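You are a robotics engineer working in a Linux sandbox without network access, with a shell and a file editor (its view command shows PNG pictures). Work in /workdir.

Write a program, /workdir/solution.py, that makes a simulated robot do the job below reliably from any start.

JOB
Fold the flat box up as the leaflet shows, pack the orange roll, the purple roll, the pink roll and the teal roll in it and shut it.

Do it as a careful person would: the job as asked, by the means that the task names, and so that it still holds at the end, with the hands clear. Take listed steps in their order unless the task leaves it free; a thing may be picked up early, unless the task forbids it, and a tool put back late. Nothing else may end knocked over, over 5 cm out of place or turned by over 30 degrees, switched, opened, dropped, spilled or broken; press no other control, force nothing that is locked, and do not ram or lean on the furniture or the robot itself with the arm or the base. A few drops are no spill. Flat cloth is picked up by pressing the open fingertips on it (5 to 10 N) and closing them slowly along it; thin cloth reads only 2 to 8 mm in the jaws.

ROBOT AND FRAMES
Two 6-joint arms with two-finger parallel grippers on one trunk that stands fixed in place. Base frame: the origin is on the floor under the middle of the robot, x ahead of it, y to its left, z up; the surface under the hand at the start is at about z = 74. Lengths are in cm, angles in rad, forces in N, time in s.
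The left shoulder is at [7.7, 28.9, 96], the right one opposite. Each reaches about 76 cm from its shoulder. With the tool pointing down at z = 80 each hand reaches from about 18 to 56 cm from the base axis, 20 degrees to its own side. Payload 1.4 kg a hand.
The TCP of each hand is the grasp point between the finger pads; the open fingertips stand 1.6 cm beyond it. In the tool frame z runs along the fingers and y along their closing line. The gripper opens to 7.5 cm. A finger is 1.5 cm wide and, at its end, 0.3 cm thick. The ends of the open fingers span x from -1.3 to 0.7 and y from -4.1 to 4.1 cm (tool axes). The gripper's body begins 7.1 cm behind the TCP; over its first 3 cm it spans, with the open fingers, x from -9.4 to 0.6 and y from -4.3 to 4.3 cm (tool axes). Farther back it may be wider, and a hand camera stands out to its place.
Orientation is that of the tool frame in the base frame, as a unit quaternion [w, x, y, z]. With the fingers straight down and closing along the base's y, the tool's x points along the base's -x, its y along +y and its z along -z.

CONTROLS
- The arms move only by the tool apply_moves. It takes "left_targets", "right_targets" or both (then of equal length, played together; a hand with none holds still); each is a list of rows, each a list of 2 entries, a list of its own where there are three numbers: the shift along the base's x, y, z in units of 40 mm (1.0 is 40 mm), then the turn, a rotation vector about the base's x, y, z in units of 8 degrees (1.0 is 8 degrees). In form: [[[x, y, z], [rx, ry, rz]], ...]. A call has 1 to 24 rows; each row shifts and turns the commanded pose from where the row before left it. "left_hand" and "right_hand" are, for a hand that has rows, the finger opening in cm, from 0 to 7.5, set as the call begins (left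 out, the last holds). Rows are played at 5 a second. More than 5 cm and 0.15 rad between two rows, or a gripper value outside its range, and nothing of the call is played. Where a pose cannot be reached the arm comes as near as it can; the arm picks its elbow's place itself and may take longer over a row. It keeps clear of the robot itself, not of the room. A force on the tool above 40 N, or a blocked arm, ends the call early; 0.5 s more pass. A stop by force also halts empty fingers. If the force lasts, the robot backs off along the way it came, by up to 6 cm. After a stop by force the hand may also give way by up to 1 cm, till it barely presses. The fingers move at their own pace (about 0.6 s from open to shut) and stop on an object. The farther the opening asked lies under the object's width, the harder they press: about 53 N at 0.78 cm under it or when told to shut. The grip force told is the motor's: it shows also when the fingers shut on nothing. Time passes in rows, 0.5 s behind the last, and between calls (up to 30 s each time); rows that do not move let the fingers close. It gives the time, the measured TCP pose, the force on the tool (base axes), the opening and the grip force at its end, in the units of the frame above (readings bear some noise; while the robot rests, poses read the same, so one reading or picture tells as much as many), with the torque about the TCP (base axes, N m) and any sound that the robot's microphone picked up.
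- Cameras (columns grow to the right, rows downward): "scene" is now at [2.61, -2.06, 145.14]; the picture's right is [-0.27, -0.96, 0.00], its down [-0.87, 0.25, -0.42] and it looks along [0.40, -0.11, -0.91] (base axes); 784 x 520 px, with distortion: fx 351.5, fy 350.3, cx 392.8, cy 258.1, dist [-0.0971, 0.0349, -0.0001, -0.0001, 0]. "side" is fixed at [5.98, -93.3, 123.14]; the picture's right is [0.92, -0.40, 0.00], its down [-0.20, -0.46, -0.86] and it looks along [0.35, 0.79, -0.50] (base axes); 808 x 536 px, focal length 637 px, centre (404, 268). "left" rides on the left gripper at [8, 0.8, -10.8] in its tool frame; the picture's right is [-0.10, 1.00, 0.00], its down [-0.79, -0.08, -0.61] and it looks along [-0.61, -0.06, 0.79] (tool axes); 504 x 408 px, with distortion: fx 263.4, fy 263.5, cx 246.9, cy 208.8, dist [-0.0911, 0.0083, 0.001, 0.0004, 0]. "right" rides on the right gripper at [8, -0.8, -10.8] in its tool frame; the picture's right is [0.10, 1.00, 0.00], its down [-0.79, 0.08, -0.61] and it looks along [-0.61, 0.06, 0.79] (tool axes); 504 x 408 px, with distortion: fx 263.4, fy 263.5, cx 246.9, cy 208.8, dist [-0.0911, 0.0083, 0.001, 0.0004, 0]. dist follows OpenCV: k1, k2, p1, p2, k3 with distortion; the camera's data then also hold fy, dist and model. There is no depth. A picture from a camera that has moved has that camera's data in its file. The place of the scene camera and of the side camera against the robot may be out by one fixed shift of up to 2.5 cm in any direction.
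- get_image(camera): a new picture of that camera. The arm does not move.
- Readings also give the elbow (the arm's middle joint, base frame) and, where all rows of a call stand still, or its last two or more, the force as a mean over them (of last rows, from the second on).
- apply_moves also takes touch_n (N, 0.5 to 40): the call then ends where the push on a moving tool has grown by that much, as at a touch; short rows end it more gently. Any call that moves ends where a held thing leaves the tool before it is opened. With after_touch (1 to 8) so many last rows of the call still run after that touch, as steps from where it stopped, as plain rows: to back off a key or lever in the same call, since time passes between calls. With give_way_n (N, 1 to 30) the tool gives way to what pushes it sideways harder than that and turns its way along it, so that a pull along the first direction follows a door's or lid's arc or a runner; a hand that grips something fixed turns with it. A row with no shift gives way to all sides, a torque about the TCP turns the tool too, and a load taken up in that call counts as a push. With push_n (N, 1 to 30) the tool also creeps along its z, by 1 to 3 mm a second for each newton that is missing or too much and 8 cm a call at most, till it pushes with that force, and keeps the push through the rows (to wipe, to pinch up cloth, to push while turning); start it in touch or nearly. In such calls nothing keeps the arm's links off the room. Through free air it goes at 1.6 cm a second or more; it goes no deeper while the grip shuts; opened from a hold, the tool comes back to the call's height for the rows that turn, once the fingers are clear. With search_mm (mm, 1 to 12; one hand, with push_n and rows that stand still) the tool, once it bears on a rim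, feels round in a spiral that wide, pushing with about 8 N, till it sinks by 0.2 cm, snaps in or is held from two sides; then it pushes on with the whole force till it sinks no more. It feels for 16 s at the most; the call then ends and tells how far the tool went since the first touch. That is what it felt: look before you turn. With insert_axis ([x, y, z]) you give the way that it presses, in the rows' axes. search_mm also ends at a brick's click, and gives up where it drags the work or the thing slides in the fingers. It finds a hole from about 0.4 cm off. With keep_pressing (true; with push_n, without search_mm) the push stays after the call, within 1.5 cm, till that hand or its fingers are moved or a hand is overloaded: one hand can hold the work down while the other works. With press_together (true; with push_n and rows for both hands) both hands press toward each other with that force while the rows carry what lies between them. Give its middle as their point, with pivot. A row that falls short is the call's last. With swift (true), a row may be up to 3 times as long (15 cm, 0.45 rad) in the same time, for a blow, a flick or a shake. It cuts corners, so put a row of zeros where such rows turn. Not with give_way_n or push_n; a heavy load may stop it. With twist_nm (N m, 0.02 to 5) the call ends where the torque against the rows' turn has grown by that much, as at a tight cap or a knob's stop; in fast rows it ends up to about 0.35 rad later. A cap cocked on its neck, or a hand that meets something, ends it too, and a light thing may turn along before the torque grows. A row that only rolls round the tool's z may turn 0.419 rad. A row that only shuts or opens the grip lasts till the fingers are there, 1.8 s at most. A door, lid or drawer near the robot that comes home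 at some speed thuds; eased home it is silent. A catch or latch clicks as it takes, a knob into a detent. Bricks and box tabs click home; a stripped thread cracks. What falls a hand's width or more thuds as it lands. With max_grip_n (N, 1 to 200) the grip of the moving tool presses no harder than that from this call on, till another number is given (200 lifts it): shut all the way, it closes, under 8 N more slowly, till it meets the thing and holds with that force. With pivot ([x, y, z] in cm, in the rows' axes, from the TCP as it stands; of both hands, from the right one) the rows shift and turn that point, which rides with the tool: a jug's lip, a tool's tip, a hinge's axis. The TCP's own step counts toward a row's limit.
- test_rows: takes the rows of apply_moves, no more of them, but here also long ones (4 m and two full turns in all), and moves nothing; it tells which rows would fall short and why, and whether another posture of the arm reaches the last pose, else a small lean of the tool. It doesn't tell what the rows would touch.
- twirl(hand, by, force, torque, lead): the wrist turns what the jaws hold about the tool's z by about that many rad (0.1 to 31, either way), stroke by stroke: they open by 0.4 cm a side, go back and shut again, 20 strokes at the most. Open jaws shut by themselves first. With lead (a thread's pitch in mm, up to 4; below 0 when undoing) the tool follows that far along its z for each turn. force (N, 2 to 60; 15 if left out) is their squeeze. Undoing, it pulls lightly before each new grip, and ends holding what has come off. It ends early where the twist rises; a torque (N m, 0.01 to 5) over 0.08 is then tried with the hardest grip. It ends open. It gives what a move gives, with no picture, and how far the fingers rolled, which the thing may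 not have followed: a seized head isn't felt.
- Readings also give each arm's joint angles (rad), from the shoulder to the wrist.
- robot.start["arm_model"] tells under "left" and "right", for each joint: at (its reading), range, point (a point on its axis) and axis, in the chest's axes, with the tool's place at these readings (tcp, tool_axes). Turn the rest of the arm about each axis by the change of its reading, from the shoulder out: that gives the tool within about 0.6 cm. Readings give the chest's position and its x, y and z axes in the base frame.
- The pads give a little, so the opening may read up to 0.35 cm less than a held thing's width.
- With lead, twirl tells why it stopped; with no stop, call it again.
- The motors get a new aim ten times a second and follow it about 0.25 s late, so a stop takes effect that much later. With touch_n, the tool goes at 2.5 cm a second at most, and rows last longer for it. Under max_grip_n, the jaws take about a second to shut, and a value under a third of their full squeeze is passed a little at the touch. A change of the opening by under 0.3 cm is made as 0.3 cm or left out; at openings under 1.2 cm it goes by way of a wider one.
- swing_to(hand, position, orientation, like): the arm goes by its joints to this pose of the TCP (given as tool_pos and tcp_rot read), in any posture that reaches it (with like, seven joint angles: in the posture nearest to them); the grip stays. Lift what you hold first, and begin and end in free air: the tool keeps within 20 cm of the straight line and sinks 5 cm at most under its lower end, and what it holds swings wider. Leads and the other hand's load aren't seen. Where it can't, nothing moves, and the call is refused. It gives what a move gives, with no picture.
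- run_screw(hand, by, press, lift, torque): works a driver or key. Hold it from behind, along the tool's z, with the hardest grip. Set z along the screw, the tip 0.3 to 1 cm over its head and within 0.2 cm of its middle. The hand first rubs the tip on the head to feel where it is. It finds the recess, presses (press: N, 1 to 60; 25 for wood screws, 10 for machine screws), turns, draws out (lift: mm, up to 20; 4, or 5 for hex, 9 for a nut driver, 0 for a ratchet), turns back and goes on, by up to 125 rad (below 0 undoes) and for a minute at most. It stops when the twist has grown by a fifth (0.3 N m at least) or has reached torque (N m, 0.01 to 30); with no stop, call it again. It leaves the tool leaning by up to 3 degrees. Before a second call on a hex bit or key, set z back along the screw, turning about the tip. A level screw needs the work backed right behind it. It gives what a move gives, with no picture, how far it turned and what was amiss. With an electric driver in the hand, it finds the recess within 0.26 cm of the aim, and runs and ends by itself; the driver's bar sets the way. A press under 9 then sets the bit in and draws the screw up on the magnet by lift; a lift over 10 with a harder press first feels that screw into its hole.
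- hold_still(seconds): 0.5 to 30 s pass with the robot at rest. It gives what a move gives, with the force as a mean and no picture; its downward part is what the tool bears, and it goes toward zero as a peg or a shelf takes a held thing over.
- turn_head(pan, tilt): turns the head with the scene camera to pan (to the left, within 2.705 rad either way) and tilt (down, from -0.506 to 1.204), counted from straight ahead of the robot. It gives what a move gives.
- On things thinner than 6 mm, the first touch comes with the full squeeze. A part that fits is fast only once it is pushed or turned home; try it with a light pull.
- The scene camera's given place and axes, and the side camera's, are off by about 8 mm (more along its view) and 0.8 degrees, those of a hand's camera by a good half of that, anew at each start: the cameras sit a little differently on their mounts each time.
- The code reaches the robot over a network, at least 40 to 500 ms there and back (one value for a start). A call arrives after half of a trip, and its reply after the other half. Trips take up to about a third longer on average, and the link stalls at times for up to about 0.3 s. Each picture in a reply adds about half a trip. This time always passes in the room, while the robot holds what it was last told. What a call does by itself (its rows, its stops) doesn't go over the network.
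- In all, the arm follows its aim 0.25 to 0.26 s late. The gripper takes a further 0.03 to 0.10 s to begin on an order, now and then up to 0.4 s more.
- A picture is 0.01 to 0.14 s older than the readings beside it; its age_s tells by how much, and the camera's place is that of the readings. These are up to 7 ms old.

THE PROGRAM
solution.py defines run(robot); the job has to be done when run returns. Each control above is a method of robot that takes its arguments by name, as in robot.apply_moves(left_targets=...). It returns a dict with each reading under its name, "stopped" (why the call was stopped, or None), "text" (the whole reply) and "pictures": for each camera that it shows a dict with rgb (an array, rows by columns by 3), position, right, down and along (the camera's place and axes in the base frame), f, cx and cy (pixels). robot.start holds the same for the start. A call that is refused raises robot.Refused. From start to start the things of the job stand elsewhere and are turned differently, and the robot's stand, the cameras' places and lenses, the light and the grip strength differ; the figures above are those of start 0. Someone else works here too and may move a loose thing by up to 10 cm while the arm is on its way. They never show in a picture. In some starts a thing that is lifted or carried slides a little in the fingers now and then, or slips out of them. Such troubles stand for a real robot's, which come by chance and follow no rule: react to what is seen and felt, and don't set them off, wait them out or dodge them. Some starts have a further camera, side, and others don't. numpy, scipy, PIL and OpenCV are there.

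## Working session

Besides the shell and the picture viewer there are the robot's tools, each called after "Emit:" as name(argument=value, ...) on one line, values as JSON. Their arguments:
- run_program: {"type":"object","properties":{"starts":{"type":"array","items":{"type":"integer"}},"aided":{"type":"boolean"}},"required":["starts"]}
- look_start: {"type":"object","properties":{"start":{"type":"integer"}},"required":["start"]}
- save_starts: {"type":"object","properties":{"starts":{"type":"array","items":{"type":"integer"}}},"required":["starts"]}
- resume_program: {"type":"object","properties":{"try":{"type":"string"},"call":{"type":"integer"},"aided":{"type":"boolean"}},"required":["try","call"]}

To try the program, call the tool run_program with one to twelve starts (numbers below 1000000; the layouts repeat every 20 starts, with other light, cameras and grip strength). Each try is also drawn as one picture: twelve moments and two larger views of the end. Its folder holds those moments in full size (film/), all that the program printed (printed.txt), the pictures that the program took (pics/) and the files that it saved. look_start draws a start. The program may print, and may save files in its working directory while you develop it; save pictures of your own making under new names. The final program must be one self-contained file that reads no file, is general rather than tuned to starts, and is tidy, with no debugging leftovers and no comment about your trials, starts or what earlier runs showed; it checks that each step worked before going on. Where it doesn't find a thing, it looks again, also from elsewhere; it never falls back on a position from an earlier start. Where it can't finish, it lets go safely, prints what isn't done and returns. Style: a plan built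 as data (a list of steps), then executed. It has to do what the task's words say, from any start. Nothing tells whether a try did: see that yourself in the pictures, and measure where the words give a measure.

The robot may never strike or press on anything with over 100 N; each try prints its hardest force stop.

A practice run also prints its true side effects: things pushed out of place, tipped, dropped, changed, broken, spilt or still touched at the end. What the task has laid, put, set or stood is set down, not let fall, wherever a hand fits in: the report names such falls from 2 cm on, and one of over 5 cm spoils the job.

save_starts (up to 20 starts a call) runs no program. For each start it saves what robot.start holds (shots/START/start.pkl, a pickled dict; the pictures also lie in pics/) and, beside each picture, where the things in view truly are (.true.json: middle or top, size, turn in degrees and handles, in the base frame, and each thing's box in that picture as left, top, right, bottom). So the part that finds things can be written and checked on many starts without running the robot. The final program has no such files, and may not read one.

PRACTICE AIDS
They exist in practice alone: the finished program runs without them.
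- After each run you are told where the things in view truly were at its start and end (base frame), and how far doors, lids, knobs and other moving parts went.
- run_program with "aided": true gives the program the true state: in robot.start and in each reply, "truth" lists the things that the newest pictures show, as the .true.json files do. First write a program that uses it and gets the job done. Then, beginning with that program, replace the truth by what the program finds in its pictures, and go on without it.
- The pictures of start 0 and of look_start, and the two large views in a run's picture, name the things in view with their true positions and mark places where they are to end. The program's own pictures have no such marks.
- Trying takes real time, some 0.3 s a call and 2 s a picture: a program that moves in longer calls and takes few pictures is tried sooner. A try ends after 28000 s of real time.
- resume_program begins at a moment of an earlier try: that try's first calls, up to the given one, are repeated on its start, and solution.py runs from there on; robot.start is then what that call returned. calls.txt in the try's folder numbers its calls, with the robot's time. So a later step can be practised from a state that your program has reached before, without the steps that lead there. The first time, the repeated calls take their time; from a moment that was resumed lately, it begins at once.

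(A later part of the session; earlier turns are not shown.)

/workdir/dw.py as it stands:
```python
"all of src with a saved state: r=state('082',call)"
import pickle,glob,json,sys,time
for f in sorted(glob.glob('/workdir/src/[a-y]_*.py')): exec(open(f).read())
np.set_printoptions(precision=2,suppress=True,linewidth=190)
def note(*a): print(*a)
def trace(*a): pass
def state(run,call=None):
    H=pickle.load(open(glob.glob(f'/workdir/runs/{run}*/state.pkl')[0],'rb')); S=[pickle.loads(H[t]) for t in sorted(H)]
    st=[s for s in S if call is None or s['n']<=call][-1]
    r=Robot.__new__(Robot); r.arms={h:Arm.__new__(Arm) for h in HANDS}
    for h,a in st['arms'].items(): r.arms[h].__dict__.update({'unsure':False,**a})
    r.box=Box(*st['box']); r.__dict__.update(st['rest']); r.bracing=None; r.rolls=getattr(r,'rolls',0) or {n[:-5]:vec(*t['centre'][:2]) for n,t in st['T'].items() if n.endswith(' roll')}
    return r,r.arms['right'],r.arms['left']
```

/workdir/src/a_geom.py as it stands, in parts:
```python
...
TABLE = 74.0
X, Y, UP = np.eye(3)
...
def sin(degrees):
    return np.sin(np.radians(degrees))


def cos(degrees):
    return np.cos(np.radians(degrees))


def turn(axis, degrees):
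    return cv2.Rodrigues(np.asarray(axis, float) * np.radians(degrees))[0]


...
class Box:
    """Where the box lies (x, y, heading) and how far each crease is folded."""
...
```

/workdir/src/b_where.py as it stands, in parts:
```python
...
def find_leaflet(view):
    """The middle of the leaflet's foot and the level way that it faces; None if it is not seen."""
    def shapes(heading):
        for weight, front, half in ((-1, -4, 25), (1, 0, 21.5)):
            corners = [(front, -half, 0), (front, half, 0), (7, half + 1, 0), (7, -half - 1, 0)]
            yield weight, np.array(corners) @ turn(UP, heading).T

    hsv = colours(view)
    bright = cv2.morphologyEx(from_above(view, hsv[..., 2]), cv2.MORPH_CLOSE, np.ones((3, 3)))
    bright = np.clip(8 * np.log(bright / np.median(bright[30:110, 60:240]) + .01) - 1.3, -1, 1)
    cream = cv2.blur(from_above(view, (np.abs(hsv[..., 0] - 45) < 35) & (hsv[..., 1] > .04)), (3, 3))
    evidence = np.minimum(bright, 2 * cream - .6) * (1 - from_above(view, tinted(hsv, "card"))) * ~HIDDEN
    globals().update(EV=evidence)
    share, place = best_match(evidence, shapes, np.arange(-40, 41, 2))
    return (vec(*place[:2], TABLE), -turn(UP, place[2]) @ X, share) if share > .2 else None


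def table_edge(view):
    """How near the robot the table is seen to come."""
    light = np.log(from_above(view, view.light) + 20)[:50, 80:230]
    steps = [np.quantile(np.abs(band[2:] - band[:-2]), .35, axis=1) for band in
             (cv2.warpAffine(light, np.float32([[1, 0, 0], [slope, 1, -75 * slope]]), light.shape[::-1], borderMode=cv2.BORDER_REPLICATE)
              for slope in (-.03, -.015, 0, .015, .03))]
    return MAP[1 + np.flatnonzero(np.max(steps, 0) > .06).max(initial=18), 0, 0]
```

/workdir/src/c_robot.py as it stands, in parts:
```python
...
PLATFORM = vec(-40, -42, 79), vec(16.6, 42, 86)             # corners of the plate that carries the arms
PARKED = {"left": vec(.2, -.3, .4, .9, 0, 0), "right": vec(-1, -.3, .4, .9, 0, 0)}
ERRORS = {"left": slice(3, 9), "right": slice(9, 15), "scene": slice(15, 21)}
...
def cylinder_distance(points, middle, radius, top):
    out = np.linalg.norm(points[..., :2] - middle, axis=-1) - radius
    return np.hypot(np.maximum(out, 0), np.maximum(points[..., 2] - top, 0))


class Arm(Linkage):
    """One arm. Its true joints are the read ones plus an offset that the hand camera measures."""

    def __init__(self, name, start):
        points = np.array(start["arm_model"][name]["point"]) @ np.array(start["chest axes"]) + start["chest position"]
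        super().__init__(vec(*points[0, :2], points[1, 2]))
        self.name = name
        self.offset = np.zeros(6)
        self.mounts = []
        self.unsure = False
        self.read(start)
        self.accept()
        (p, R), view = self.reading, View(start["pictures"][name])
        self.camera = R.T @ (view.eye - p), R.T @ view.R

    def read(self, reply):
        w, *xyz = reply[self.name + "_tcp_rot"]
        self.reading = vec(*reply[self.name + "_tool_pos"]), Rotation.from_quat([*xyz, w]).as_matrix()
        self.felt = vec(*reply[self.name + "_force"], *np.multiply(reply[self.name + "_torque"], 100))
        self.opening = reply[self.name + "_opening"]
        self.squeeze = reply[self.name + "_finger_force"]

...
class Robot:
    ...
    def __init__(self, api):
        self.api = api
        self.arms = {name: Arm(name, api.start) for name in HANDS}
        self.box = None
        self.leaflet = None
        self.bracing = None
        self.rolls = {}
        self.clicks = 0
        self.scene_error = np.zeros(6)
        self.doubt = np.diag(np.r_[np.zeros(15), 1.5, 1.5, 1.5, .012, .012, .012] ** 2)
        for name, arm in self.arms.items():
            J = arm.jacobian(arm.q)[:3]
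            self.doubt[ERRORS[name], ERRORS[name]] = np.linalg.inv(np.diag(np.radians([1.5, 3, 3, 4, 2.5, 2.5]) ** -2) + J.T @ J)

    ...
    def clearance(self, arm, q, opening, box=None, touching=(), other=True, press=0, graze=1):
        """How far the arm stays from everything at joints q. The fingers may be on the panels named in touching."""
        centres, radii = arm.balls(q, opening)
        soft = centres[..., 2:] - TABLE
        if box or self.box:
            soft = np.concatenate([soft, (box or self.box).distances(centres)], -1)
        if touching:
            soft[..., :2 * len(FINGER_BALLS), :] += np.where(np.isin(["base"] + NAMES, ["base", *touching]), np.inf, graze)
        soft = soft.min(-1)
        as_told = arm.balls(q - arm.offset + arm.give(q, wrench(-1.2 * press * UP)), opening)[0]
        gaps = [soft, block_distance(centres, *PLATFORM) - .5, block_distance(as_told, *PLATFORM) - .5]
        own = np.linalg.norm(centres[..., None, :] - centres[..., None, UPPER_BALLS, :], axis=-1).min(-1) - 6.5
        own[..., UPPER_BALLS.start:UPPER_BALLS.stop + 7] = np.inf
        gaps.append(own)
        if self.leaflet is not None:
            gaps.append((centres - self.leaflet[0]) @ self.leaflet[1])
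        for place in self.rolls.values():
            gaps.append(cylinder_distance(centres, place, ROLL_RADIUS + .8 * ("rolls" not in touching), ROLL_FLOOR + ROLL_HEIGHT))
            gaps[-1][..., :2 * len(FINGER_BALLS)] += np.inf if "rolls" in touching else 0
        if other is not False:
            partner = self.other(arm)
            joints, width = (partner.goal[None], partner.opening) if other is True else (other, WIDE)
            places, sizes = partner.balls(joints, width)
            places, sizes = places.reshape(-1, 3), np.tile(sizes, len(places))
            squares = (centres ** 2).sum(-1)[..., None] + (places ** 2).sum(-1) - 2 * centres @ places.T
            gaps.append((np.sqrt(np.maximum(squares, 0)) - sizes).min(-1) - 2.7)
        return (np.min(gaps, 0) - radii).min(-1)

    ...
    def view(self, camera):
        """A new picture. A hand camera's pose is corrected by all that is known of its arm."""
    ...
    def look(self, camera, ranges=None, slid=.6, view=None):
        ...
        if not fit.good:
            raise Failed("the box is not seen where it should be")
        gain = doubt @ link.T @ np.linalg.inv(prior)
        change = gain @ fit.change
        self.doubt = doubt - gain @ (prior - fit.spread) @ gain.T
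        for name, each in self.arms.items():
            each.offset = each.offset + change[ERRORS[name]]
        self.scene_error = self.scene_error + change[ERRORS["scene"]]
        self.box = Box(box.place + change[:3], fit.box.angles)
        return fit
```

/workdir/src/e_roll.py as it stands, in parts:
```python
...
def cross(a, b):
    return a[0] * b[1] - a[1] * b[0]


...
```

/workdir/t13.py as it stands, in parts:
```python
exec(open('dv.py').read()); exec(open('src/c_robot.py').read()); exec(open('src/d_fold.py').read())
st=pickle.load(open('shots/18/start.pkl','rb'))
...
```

```bash
cd /workdir; cat t16.py; cat t25.py; ls runs | tail -20; ls shots/0 shots/0/pics; nproc; free -g
```

```text
import pickle,glob,numpy as np,sys,types
from multiprocessing import Pool
for f in sorted(glob.glob('src/[a-y]_*.py')): exec(open(f).read())
st=pickle.load(open('shots/18/start.pkl','rb'))
r=Robot(types.SimpleNamespace(start=st))
_s=sections
def sections(robot,chain,*a): return _s(robot,chain,(0,-3,3),(0,))
CH=[(['far side'],{}),(['near side'],{}),(['wall top','inner wall'],'s'),(['front wall'],'w'),(['far wing'],'f'),(['near wing'],'f'),(['flap'],'f')]
S={'far side':78,'near side':78,**{n:80 for n in NAMES if 'ear' in n and n.endswith('ear')}}
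ST={'s':S,'w':{**S,'wall top':60,'inner wall':30},'f':{**{n:90 for n in S},'front wall':90,'wall top':90,'inner wall':90}}
def f(p):
    out=''
    for c,a in CH:
        r.box=Box(p).folded(ST[a] if a else {})
        k,cut=best_section(r,c)
        out+='-' if k<0 else ('LR' if cut.steepest>=38 else 'lr' if cut.steepest>=28 else '..')[cut.arm.name=='right']
    return out
xs=range(29,46,2)
with Pool(4) as P:
  for y in (-8,-16,-24,-32):
    print('y',y,'  x:',list(xs))
    for h in (30,15,0,-15,-30,-45):
        print(f'{h:4d}',' '.join(P.map(f,[(x,y,h) for x in xs])))
from dw import *
def scenes():
    for f in sorted(glob.glob('runs/*/scene.pkl')):
        d,T=pickle.load(open(f,'rb')); v=View.__new__(View); v.__dict__.update(d)
        s=cv2.GaussianBlur(v.rgb.astype(np.float32),(0,0),.7); v.brown,v.light=s[...,0]-s[...,2],s.mean(-1); yield f[5:-10],v,T
def shots(I):
    for i in I:
        st=pickle.load(open(f'shots/{i}/start.pkl','rb')); T={t['name']:t for f in glob.glob(f'shots/{i}/pics/*.true.json') for t in json.load(open(f))['things']}
        yield f'shot{i}',View(st['pictures']['scene']),T
if __name__=='__main__':
    import dw,dv
    ims=[]
    for n,v,T in list(scenes())+list(shots(range(10,20))):
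        t=time.time(); b=find_box(v); L=find_leaflet(v); tb=T['flat box']; tr=vec(*tb['centre'][:2],(tb['yaw']+360)%360-180)
        print(n,tr,b and b.place-tr,T.get('label roll tray',{}).get('centre'),L and (L[0][:2],round(np.degrees(np.arctan2(-L[1][1],-L[1][0]))),round(L[2],2)),table_edge(v))
        im=from_above(v,v.rgb)[:,:,::-1].astype('u1').copy(); ev=np.repeat((dw.EV*120+128).astype('u1')[:,:,None],3,2).copy()
        if L:
            a=[(L[0]+np.cross(UP,L[1])*s-MAP[0,0])[1::-1]/CELL for s in(-21.5,21.5)]
            cv2.line(im,tuple(np.int32(a[0])),tuple(np.int32(a[1])),(0,0,255),1)
        ims.append(np.hstack([im[::-1,::-1][20:,10:-10],ev[::-1,::-1][20:,50:-50]]))
    cv2.imwrite('v/m.png',np.vstack([np.hstack(ims[k:k+4]) for k in range(0,20,4)]))
088_start18
089_start18
090_start18
091_start18
092_start18
093_start18
094_start18
095_start18
096_start18
097_start18
098_start0
098_start1
098_start2
098_start3
098_start4
098_start5
098_start6
098_start7
098_start8
098_start9
shots/0:
pics
start.pkl

shots/0/pics:
000_left.json
000_left.png
000_left.true.json
000_right.json
000_right.png
000_right.true.json
000_scene.json
000_scene.png
000_scene.true.json
000_side.json
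000_side.png
000_side.true.json
2
               total        used        free      shared  buff/cache   available
Mem:               3           0           3           0           0           3
Swap:              0           0           0
```

```bash
cd /workdir && for r in 082 083 088 089 092 094 097; do echo "== $r"; head -c 1800 runs/${r}*/printed.txt; done
```

```text
== 082
ear far back ear right [ 10.32 -11.95   0.  ] [-0.82  0.57  0.  ] 1 [ -5.87 162.13]
brace left [-6.  15.5  0.3] [ 0.2 -0.2 -1. ]
ear fs85/84 ns83/83 fbe87/89 slid [-0.6 -0.8 -2.8]
== ear: call 285
ear far front ear right [10.32 12.35  0.  ] [-1.  0.  0.] -1 [ 12.78 152.78]
brace left [-6.  15.5  0.3] [ 0.  0. -1.]
KEY 311 right hand out of reach, approached as far as the arm can row 8 (row 8: the arm would meet the other arm; short by 0.4 cm and 0.087 rad)
FAILED right hand out of reach, approached as far as the arm can: row 8 (row 8: the arm would meet the other arm; short by 0.4 cm and 0.087 rad)
== 083
ear far front ear right [10.32 12.35  0.  ] [-1.  0.  0.] -1 [ 12.78 152.78]
brace left [-6.  15.5  0.3] [ 0.4 -0.6 -0.7]
ear fs85/82 ns83/81 ffe67/71 fbe87/87 slid [-1.  -0.9 -1.9]
== ear: call 313
ear near front ear left [-10.32  12.35   0.  ] [1. 0. 0.] -1 [ 11. 165.]
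brace right [  5.  -18.    0.3] [ 0.  0. -1.]
ear fs85/85 ns83/80 ffe67/66 nfe89/91 fbe87/87 iw1/1 slid [-0.7 -0.9 -2.8]
== ear: call 340
ear near back ear right [-10.32 -11.95   0.  ] [0.98 0.21 0.  ] 1 [ -3. 165.]
brace left [ 6.  15.5  0.3] [ 0.1 -0.5 -0.9]
ear fs85/85 ns84/81 ffe67/67 nfe89/89 fbe87/87 nbe89/91 lid0/2 fwg1/1 slid [-0.6 -0.7 -2.1]
== ear: call 367
ears fs85/85 ns84/84 ffe67/67 nfe89/89 fbe87/87 nbe89/89 slid [-0.6 -0.7 -2.1]
== ears: call 369
thumb ['wall top', 'inner wall'] right -1.5 0 1 38.0 rest 1 inset 2.2 depth 0.0
pass fs85/83 ns84/82 ffe67/66 nfe89/88 fbe87/87 nbe89/89 slid [-0.3 -1.3 -2.3]
== pass: call 389
thumb ['wall top', 'inner wall'] right -1.5 0 1 38.0 rest 0 inset 2.2 depth 0.0
pass fs85/83 ns84/82 ffe67/66 nfe89/88 fbe87/88 nbe89/89 slid [-0.4 -1.  -2.4]
== pass: call 409
thumb ['wall top', 'inner wall'] right -1.5 0 1 38.0 rest 0 inset 2.2 depth 0.0
pass fs85/83 ns83/81 ffe67/66 nfe89/88 fbe87/88 nbe89/89 wt1/1 slid [-0.7 -1.3 -2.4]
== pass: call 428
thumb ['wall top', 'inner wall'] right -1.5 0 1 38.0 rest 0 inset 2.2 depth 0.0
pass fs85/83 ns83/82 ffe66/66 nfe89/88 fbe87/87 nbe88/89 wt9/8 iw2/7 slid [-0.6 -2.3 -1.6]
== pass: call 451
thumb ['wall top', 'inner wall'] right -1.5 0 1 38.0 rest 11 inset 2.2 depth 0.6
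pass fs85/83 ns83/82 ffe66/66 nfe88/89 fbe86/87 nbe88/88 wt14/13 iw3/8 slid [-0.5 -2.3 -2. ]
== pass: call 474
raise left 0 -30 1 30 1.4
brace right [ 0.  -6.   0.3] [ 0.3  0.7 -0.7]
STOP 494 stopped in row 5 (left hand): the held thing left the tool; th== 088
roll left 0 -20 1
== down: call 533
STOP 535 stopped in row 2 (left hand): the held thing left the tool; the commanded pose is now the measured one
STOP 540 stopped in row 2 (left hand): the held thing left the tool; the commanded pose is now the measured one
== caged: call 546
HEARD 550 click, click
rolled fs89/90 ns88/90 ffe90/90 nfe90/90 fbe86/86 nbe89/88 fw89/90 wt80/90 iw99/90 fwg1/2 slid [-0.9 -1.  -2.5]
== rolled: call 553
home fs89/87 ns89/86 ffe90/90 nfe90/90 fbe86/86 nbe89/89 fw89/89 wt91/80 iw88/99 slid [-1.  -0.9 -2.2]
== home: call 578
== 089
dragged fs89/87 ns89/86 ffe90/90 nfe90/90 fbe86/86 nbe89/90 fw89/90 wt91/91 iw88/88 slid [-0.5 -1.  -1.9]
== dragged: call 585
thumb ['far wing'] right 0 0 1 38.0 rest 1 inset 3.5 depth 0.0
pass fs89/89 ns89/89 ffe90/90 nfe90/90 fbe86/86 nbe89/89 fw89/89 wt91/91 iw88/88 fwg16/16 slid [-0.8 -0.7 -3.6]
== pass: call 607
curl ['far wing'] right 0 0 1 (np.float64(-10.0), np.float64(60.0)) 0.9
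pass fs89/89 ns89/89 ffe90/90 nfe90/90 fbe86/86 nbe89/89 fw89/89 wt91/91 iw88/88 fwg78/82 nwg0/1 flap0/1 slid [-0.6 -1.3 -2.1]
== pass: call 630
thumb ['far wing'] right 0 0 1 38.0 rest 78 inset 4.6 depth 1.9
pass fs89/89 ns89/89 ffe90/90 nfe90/90 fbe86/86 nbe89/89 fw89/89 wt91/91 iw88/88 fwg93/93 slid [-0.9 -0.7 -1.2]
== pass: call 655
thumb ['near wing'] right 0 0 1 38.0 rest 0 inset 3.5 depth 0.0
pass fs89/90 ns89/89 ffe90/90 nfe90/90 fbe86/87 nbe89/89 fw89/89 wt91/91 iw88/88 fwg93/92 nwg20/16 slid [-0.5 -0.9 -1. ]
== pass: call 679
curl ['near wing'] right -1.5 10 1 (np.float64(-15.0), np.float64(45.0)) 1.1
pass fs89/88 ns89/89 ffe90/90 nfe90/90 fbe86/86 nbe89/89 fw89/89 wt91/91 iw88/88 fwg93/90 nwg60/73 slid [-1.  -1.2 -2.5]
== pass: call 697
thumb ['near wing'] right 0 0 1 38.0 rest 60 inset 4.6 depth 1.9
pass fs89/89 ns89/87 ffe90/90 nfe90/90 fbe86/86 nbe89/89 fw89/89 wt91/91 iw88/88 fwg93/91 nwg87/93 slid [-0.5 -0.9 -1.9]
== pass: call 722
thumb ['near wing'] right 0 0 1 38.0 rest 87 inset 4.6 depth 1.9
pass fs89/89 ns89/89 ffe90/90 nfe90/90 fbe86/86 nbe89/89 fw89/89 wt91/91 iw88/88 fwg93/92 nwg96/96 slid [-1.8 -0.6 -2.4]
== pass: call 746
thumb ['flap'] right 0 0 -1 38.0 rest 0 inset 3.5 depth 0.0
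pass fs89/90 ns89/89 ffe90/90 nfe90/90 fbe86/86 nbe89/89 fw89/89 wt91/91 iw88/88 fwg93/91 nwg96/102 flap19/16 slid [-0.7 -0.2 -1.9]
== pass: call 767
back right 0 20 -1 63 1.1
brace == 092
back right 0 20 -1 63 1.1
brace left [0.  1.  0.3] [ 0.7 -0.3 -0.7]
back fs89/91 ns89/89 ffe90/90 nfe90/90 fbe87/86 nbe89/89 fw89/89 wt91/91 iw88/88 bw21/25 lid-0/6 fwg93/92 nwg96/94 flap48/58 slid [-0.8 -0.7 -2.4]
== back: call 806
shut (0, 1)
brace left [0.  8.3 4.2] [ 0.1 -0.7 -0.7]
== ajar: call 841
tuck 69 51
shut fs89/88 ns89/87 ffe90/90 nfe90/89 fbe89/88 nbe89/89 fw89/93 wt91/91 iw88/88 bw57/90 lid59/90 fwg93/87 nwg95/96 flap12/88 slid [ 1.3  3.  -4.1]
== shut: call 867
end fs89/89 ns89/89 ffe90/90 nfe90/90 fbe87/89 nbe88/89 fw89/89 wt91/91 iw88/88 bw54/57 lid56/59 fwg93/93 nwg95/95 flap12/12 slid [ 1.3  3.  -4.1]
== end: call 871
== 094
pack purple right -21 105 45 3.2
rolls ora -3.4,-3.3,1.4 t0 seen -3.7,-3.0; pur 2.9,-3.1,1.4 t0 seen 2.7,-2.7;
== packed: call 853
pack pink left -21 0 330 3.5
rolls ora -3.4,-3.3,1.4 t0 seen -3.3,-3.1; pur 2.9,-3.1,1.4 t0 seen 2.6,-3.4; pin -3.1,3.2,1.4 t0 seen -3.6,2.9;
== packed: call 873
pack teal right -28 135 120 2.3
rolls ora -3.4,-3.3,1.4 t0 seen -3.3,-3.1; pur 2.9,-3.1,1.4 t0 seen 3.0,-2.8; pin -3.0,3.1,1.4 t0 seen -3.1,3.4; tea 2.7,2.6,1.4 t0 seen 2.8,2.8;
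== packed: call 896
shut (-10, 1)
brace left [-0.   8.3  4.2] [ 0.2 -0.7 -0.7]
== ajar: call 932
tuck (20, -1) 68 56
== pushed: call 943
FAILED the flap does not go in
== 097
shut (-10, 1)
brace left [-0.   8.3  4.2] [ 0.2 -0.7 -0.7]
== ajar: call 932
tuck (20, -1) back wall 93/91 lid 63/66 flap 54/48 [ 39.43 -15.31  -8.98] 107 115
tuck (20, -1) back wall 96/86 lid 81/90 flap 65/88 [ 38.41 -14.43  -8.89] 146 153
shut fs89/89 ns89/86 ffe90/90 nfe90/89 fbe89/89 nbe89/90 fw89/100 wt91/91 iw88/88 bw87/90 lid95/90 fwg92/90 nwg95/98 flap84/88 slid [-0.  -1.1 -2.1]
== shut: call 960
end fs89/89 ns89/89 ffe90/90 nfe90/90 fbe89/89 nbe89/89 fw89/89 wt91/91 iw88/88 bw87/87 lid95/95 fwg92/92 nwg95/95 flap84/84 slid [-0.  -1.1 -2.1]
== end: call 964
```

View /workdir/start0/pics/000_side.png

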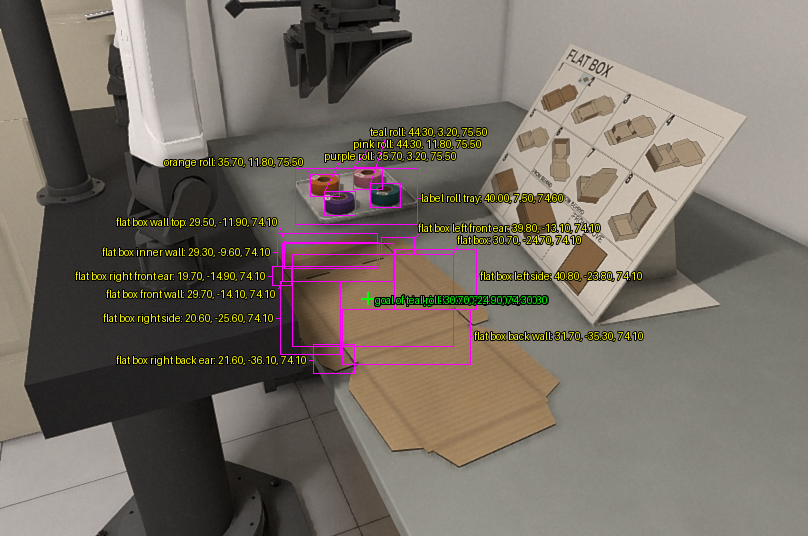

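```bash
cd /workdir && python3 mont.py 'runs/098_start[0-57-8]/pics/*scene.png' 3 - 0.6 2>&1 | tail -1; cat mont.py; ls runs/098_start0 runs/098_start0/pics; cat runs/098_start0/calls.txt | head
```

```text
import cv2,numpy as np,glob,sys
# usage: mont.py glob [cols] [crop x0,y0,x1,y1|-] [scale] [idx list]
fs=sorted(glob.glob(sys.argv[1])); cols=int(sys.argv[2]) if len(sys.argv)>2 else 4
if len(sys.argv)>5: fs=eval('fs'+sys.argv[5]) if sys.argv[5][0]=='[' else [fs[int(i)] for i in sys.argv[5].split(',')]
ims=[]
for f in fs:
    im=cv2.imread(f)
    if len(sys.argv)>3 and sys.argv[3]!='-':
        x0,y0,x1,y1=map(int,sys.argv[3].split(','));im=im[y0:y1,x0:x1]
    s=float(sys.argv[4]) if len(sys.argv)>4 else 1
    im=cv2.resize(im,None,fx=s,fy=s,interpolation=cv2.INTER_CUBIC if s>=1 else cv2.INTER_AREA)
    cv2.putText(im,f.split('/')[-1][:-4],(3,14),0,.5,(0,255,255),1);ims.append(im)
H=max(i.shape[0] for i in ims);W=max(i.shape[1] for i in ims)
ims=[cv2.copyMakeBorder(i,0,H-i.shape[0],0,W-i.shape[1],0) for i in ims]
ims+=[ims[0]*0]*(-len(ims)%cols)
cv2.imwrite('v/m.png',np.vstack([np.hstack(ims[k:k+cols]) for k in range(0,len(ims),cols)]))
runs/098_start0:
calls.txt
film
film.png
log.txt
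pics
printed.txt
scene.pkl
solution.py

runs/098_start0/pics:
000_left.json
000_left.png
000_right.json
000_right.png
000_scene.json
000_scene.png
000_side.json
000_side.png
007_scene.json
007_scene.png
1 5.8 s apply_moves
2 8.8 s apply_moves
3 14.0 s apply_moves
4 15.6 s turn_head
5 16.1 s get_image
```

```bash
cd /workdir && python3 mont.py 'runs/098_start[0-57-8]/pics/007_scene.png' 3 - 0.6 2>&1 | tail -1; ls runs/098_start*/pics/*scene.png | head -30
```

```text
runs/098_start0/pics/000_scene.png
runs/098_start0/pics/007_scene.png
runs/098_start1/pics/000_scene.png
runs/098_start1/pics/007_scene.png
runs/098_start2/pics/000_scene.png
runs/098_start2/pics/007_scene.png
runs/098_start3/pics/000_scene.png
runs/098_start3/pics/007_scene.png
runs/098_start4/pics/000_scene.png
runs/098_start4/pics/007_scene.png
runs/098_start5/pics/000_scene.png
runs/098_start5/pics/007_scene.png
runs/098_start6/pics/000_scene.png
runs/098_start6/pics/007_scene.png
runs/098_start7/pics/000_scene.png
runs/098_start7/pics/007_scene.png
runs/098_start8/pics/000_scene.png
runs/098_start8/pics/007_scene.png
runs/098_start9/pics/000_scene.png
runs/098_start9/pics/007_scene.png
```

View /workdir/v/m.png

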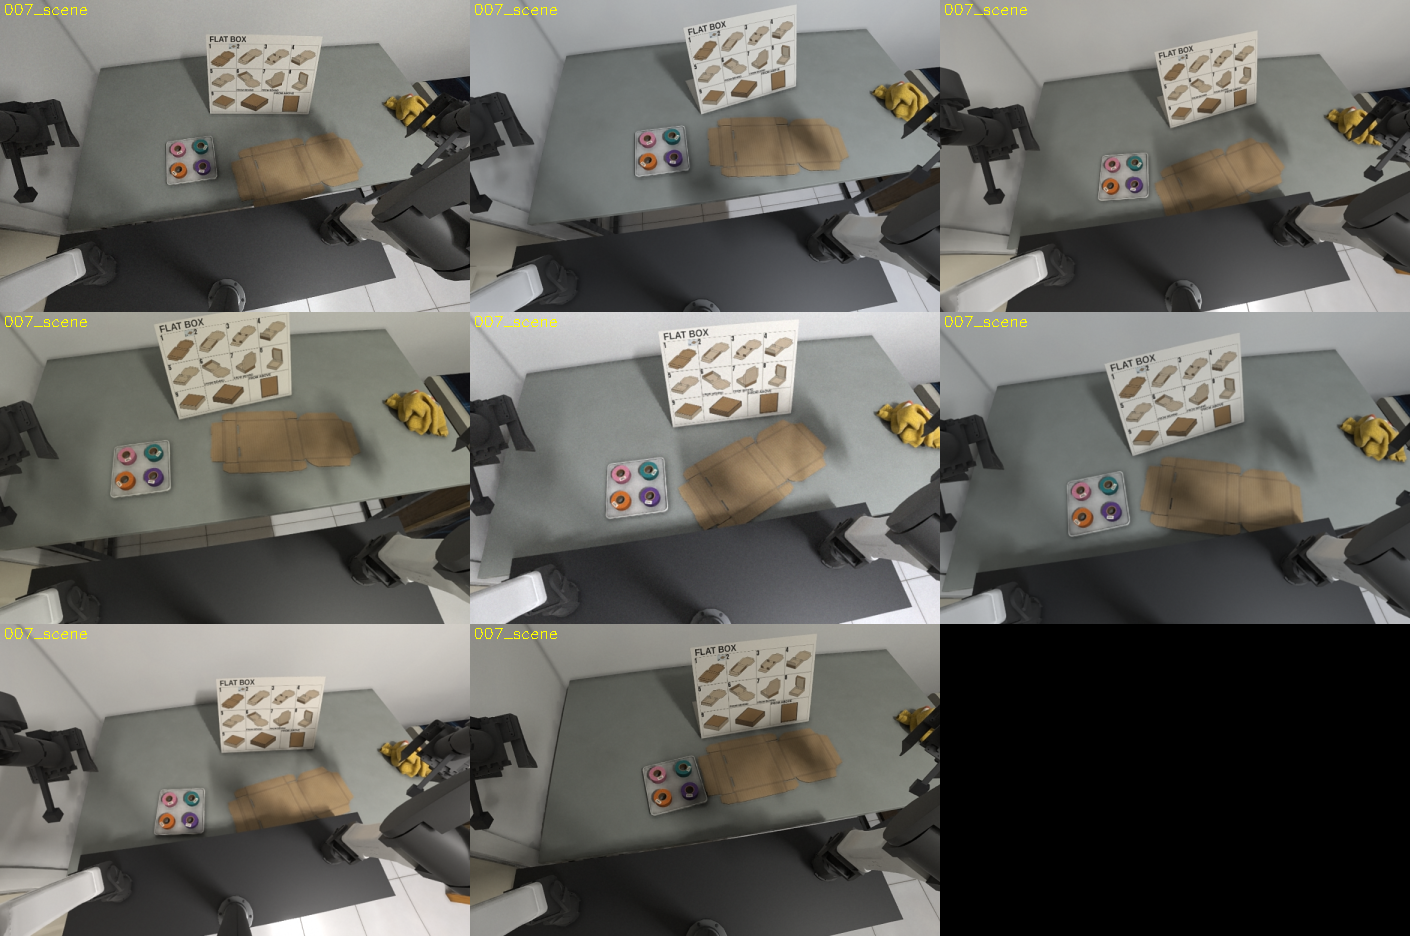

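```bash
cd /workdir && cp -r src old/src_ctx15 && cp common.py devbot.py mock.py old/src_ctx15/
python3 - <<'EOF'
import re
def sub(f,a,b,n=1):
    s=open(f).read(); assert s.count(a)>=1,(f,a); open(f,'w').write(s.replace(a,b) if n==0 else s.replace(a,b,n))
# ---- b_where
f='src/b_where.py'; s=open(f).read()
s=s[:s.index('\n\ndef table_edge')]
s=s.replace("    globals().update(EV=evidence)\n","").replace("-turn(UP, place[2]) @ X, share) if","-turn(UP, place[2]) @ X) if")
open(f,'w').write(s.rstrip('\n')+'\n')
# ---- c_robot
f='src/c_robot.py'
sub(f,'''PARKED = {''','''LEFTMOST = 48                                              # the arms keep to the right of this
TRAY_REACH, TRAY_TOP = 6.4, TABLE + 1.2                    # how far the tray may reach round each roll on it
PARKED = {''')
sub(f,'''class Arm(Linkage):''','''def leaflet_distance(points, foot, facing):
    offsets = points - foot
    beyond = [offsets @ (cos(30) * facing + sin(30) * UP), np.abs(offsets @ np.cross(UP, facing)) - 23, offsets[..., 2] - 32]
    return np.linalg.norm(np.maximum(beyond, 0), axis=0)


class Arm(Linkage):''')
sub(f,'''        self.camera = R.T @ (view.eye - p), R.T @ view.R
''','''        self.camera = R.T @ (view.eye - p), R.T @ view.R
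        self.first_view = view
''')
sub(f,'''        self.rolls = {}
''','''        self.rolls = {}
        self.tray = []
''')
sub(f,'''        gaps.append(own)
        if self.leaflet is not None:
            gaps.append((centres - self.leaflet[0]) @ self.leaflet[1])
''','''        gaps += [own, LEFTMOST - centres[..., 1]]
        if self.leaflet:
            gaps.append(leaflet_distance(centres, *self.leaflet))
        if "rolls" not in touching:
            gaps += [cylinder_distance(centres, place, TRAY_REACH - .8, TRAY_TOP) for place in self.tray]
''')
sub(f,'''        self.box = Box(box.place + change[:3], fit.box.angles)
''','''        self.box = Box(box.place + change[:3], {**box.angles, **{name: fit.box.angles[name] for name in ranges}})
''')
EOF
for r in 067 083; do echo "== $r"; cat runs/${r}*/printed.txt | grep -v "^==" | cut -c1-170 | head -60; done
```

```text
== 067
thumb ['far side'] right 0 0 -1 38.0 rest 77 inset 4.9 depth 2.4
KEY 135 taken 
pass fs82/90 ns71/69 slid [-0.9 -0.9 -1.6]
thumb ['far side'] right 0 0 -1 38.0 rest 82 inset 5.2 depth 2.4
pass fs85/93 ns71/70 slid [-0.9 -0.9 -2. ]
thumb ['near side'] right -1.5 0 1 38.0 rest 71 inset 4.6 depth 2.4
pass fs85/84 ns79/90 nfe1/-1 nbe1/-1 slid [-0.  -1.  -2.2]
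thumb ['near side'] right -1.5 0 1 38.0 rest 79 inset 5.0 depth 2.4
pass fs85/83 ns82/93 nfe-1/2 nbe-1/1 slid [-0.  -0.8 -2.5]
thumb ['near side'] right -3 0 1 38.0 rest 82 inset 5.2 depth 2.4
pass fs85/83 ns83/96 slid [ 0.  -0.7 -1.8]
FAILED ['near side']
== 083
ear far front ear right [10.32 12.35  0.  ] [-1.  0.  0.] -1 [ 12.78 152.78]
brace left [-6.  15.5  0.3] [ 0.4 -0.6 -0.7]
ear fs85/82 ns83/81 ffe67/71 fbe87/87 slid [-1.  -0.9 -1.9]
ear near front ear left [-10.32  12.35   0.  ] [1. 0. 0.] -1 [ 11. 165.]
brace right [  5.  -18.    0.3] [ 0.  0. -1.]
ear fs85/85 ns83/80 ffe67/66 nfe89/91 fbe87/87 iw1/1 slid [-0.7 -0.9 -2.8]
ear near back ear right [-10.32 -11.95   0.  ] [0.98 0.21 0.  ] 1 [ -3. 165.]
brace left [ 6.  15.5  0.3] [ 0.1 -0.5 -0.9]
ear fs85/85 ns84/81 ffe67/67 nfe89/89 fbe87/87 nbe89/91 lid0/2 fwg1/1 slid [-0.6 -0.7 -2.1]
ears fs85/85 ns84/84 ffe67/67 nfe89/89 fbe87/87 nbe89/89 slid [-0.6 -0.7 -2.1]
thumb ['wall top', 'inner wall'] right -1.5 0 1 38.0 rest 1 inset 2.2 depth 0.0
pass fs85/83 ns84/82 ffe67/66 nfe89/88 fbe87/87 nbe89/89 slid [-0.3 -1.3 -2.3]
thumb ['wall top', 'inner wall'] right -1.5 0 1 38.0 rest 0 inset 2.2 depth 0.0
pass fs85/83 ns84/82 ffe67/66 nfe89/88 fbe87/88 nbe89/89 slid [-0.4 -1.  -2.4]
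thumb ['wall top', 'inner wall'] right -1.5 0 1 38.0 rest 0 inset 2.2 depth 0.0
pass fs85/83 ns83/81 ffe67/66 nfe89/88 fbe87/88 nbe89/89 wt1/1 slid [-0.7 -1.3 -2.4]
thumb ['wall top', 'inner wall'] right -1.5 0 1 38.0 rest 0 inset 2.2 depth 0.0
pass fs85/83 ns83/82 ffe66/66 nfe89/88 fbe87/87 nbe88/89 wt9/8 iw2/7 slid [-0.6 -2.3 -1.6]
thumb ['wall top', 'inner wall'] right -1.5 0 1 38.0 rest 11 inset 2.2 depth 0.6
pass fs85/83 ns83/82 ffe66/66 nfe88/89 fbe86/87 nbe88/88 wt14/13 iw3/8 slid [-0.5 -2.3 -2. ]
raise left 0 -30 1 30 1.4
brace right [ 0.  -6.   0.3] [ 0.3  0.7 -0.7]
STOP 494 stopped in row 5 (left hand): the held thing left the tool; the commanded pose is now the measured one
raised fs76/86 ns83/83 ffe67/67 nfe88/89 fbe86/87 nbe88/88 fw29/23 wt39/53 iw9/2 slid [-0.7 -0.9 -2.5]
roll left 0 -10 1
STOP 540 stopped in row 2 (left hand): the held thing left the tool; the commanded pose is now the measured one
rolled fs85/90 ns84/90 ffe83/90 nfe86/90 fbe86/86 nbe89/88 fw52/90 wt54/90 iw63/90 fwg1/2 slid [-0.8 -1.  -2.5]
home fs85/83 ns84/82 ffe83/83 nfe89/86 fbe86/86 nbe89/89 fw52/53 wt53/55 iw64/63 slid [-1.  -1.  -2.3]
thumb ['far wing'] right 0 0 1 38.0 rest 1 inset 3.5 depth 0.0
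pass fs85/85 ns84/84 ffe83/83 nfe89/89 fbe86/86 nbe89/89 fw52/52 wt53/53 iw64/64 slid [-0.5 -0.8 -1.6]
thumb ['far wing'] right 0 0 1 38.0 rest 0 inset 3.5 depth 0.0
pass fs85/85 ns84/84 ffe83/83 nfe89/89 fbe86/86 nbe89/89 fw52/52 wt53/53 iw64/64 slid [-0.3 -0.8 -2.2]
thumb ['far wing'] right 0 0 1 38.0 rest 0 inset 3.5 depth 0.0
pass fs85/85 ns84/84 ffe83/83 nfe89/89 fbe86/86 nbe89/89 fw52/52 wt53/53 iw64/64 slid [-0.3 -0.9 -2.2]
thumb ['far wing'] right 0 0 1 38.0 rest 0 inset 3.5 depth 0.0
pass fs85/85 ns84/84 ffe83/83 nfe89/89 fbe86/86 nbe89/89 fw52/52 wt53/53 iw64/64 slid [-0.2 -0.9 -2.8]
thumb ['far wing'] right 0 0 1 38.0 rest 0 inset 3.5 depth 0.0
pass fs85/85 ns84/84 ffe83/83 nfe89/89 fbe86/86 nbe89/89 fw52/52 wt53/53 iw64/64 slid [-0.4 -0.8 -2.3]
thumb ['far wing'] right 0 0 1 38.0 rest 0 inset 3.5 depth 0.0
pass fs85/85 ns83/84 ffe83/83 nfe89/89 fbe86/86 nbe89/89 fw52/52 wt53/53 iw64/64 fwg4/4 slid [-0.2 -1.  -2. ]
thumb ['far wing'] right 0 0 1 38.0 rest 4 inset 3.5 depth 0.0
pass fs85/85 ns83/83 ffe83/83 nfe89/89 fbe86/86 nbe89/89 fw52/52 wt53/53 iw64/64 fwg33/34 slid [-0.3 -1.  -3. ]
FAILED ['far wing']
```

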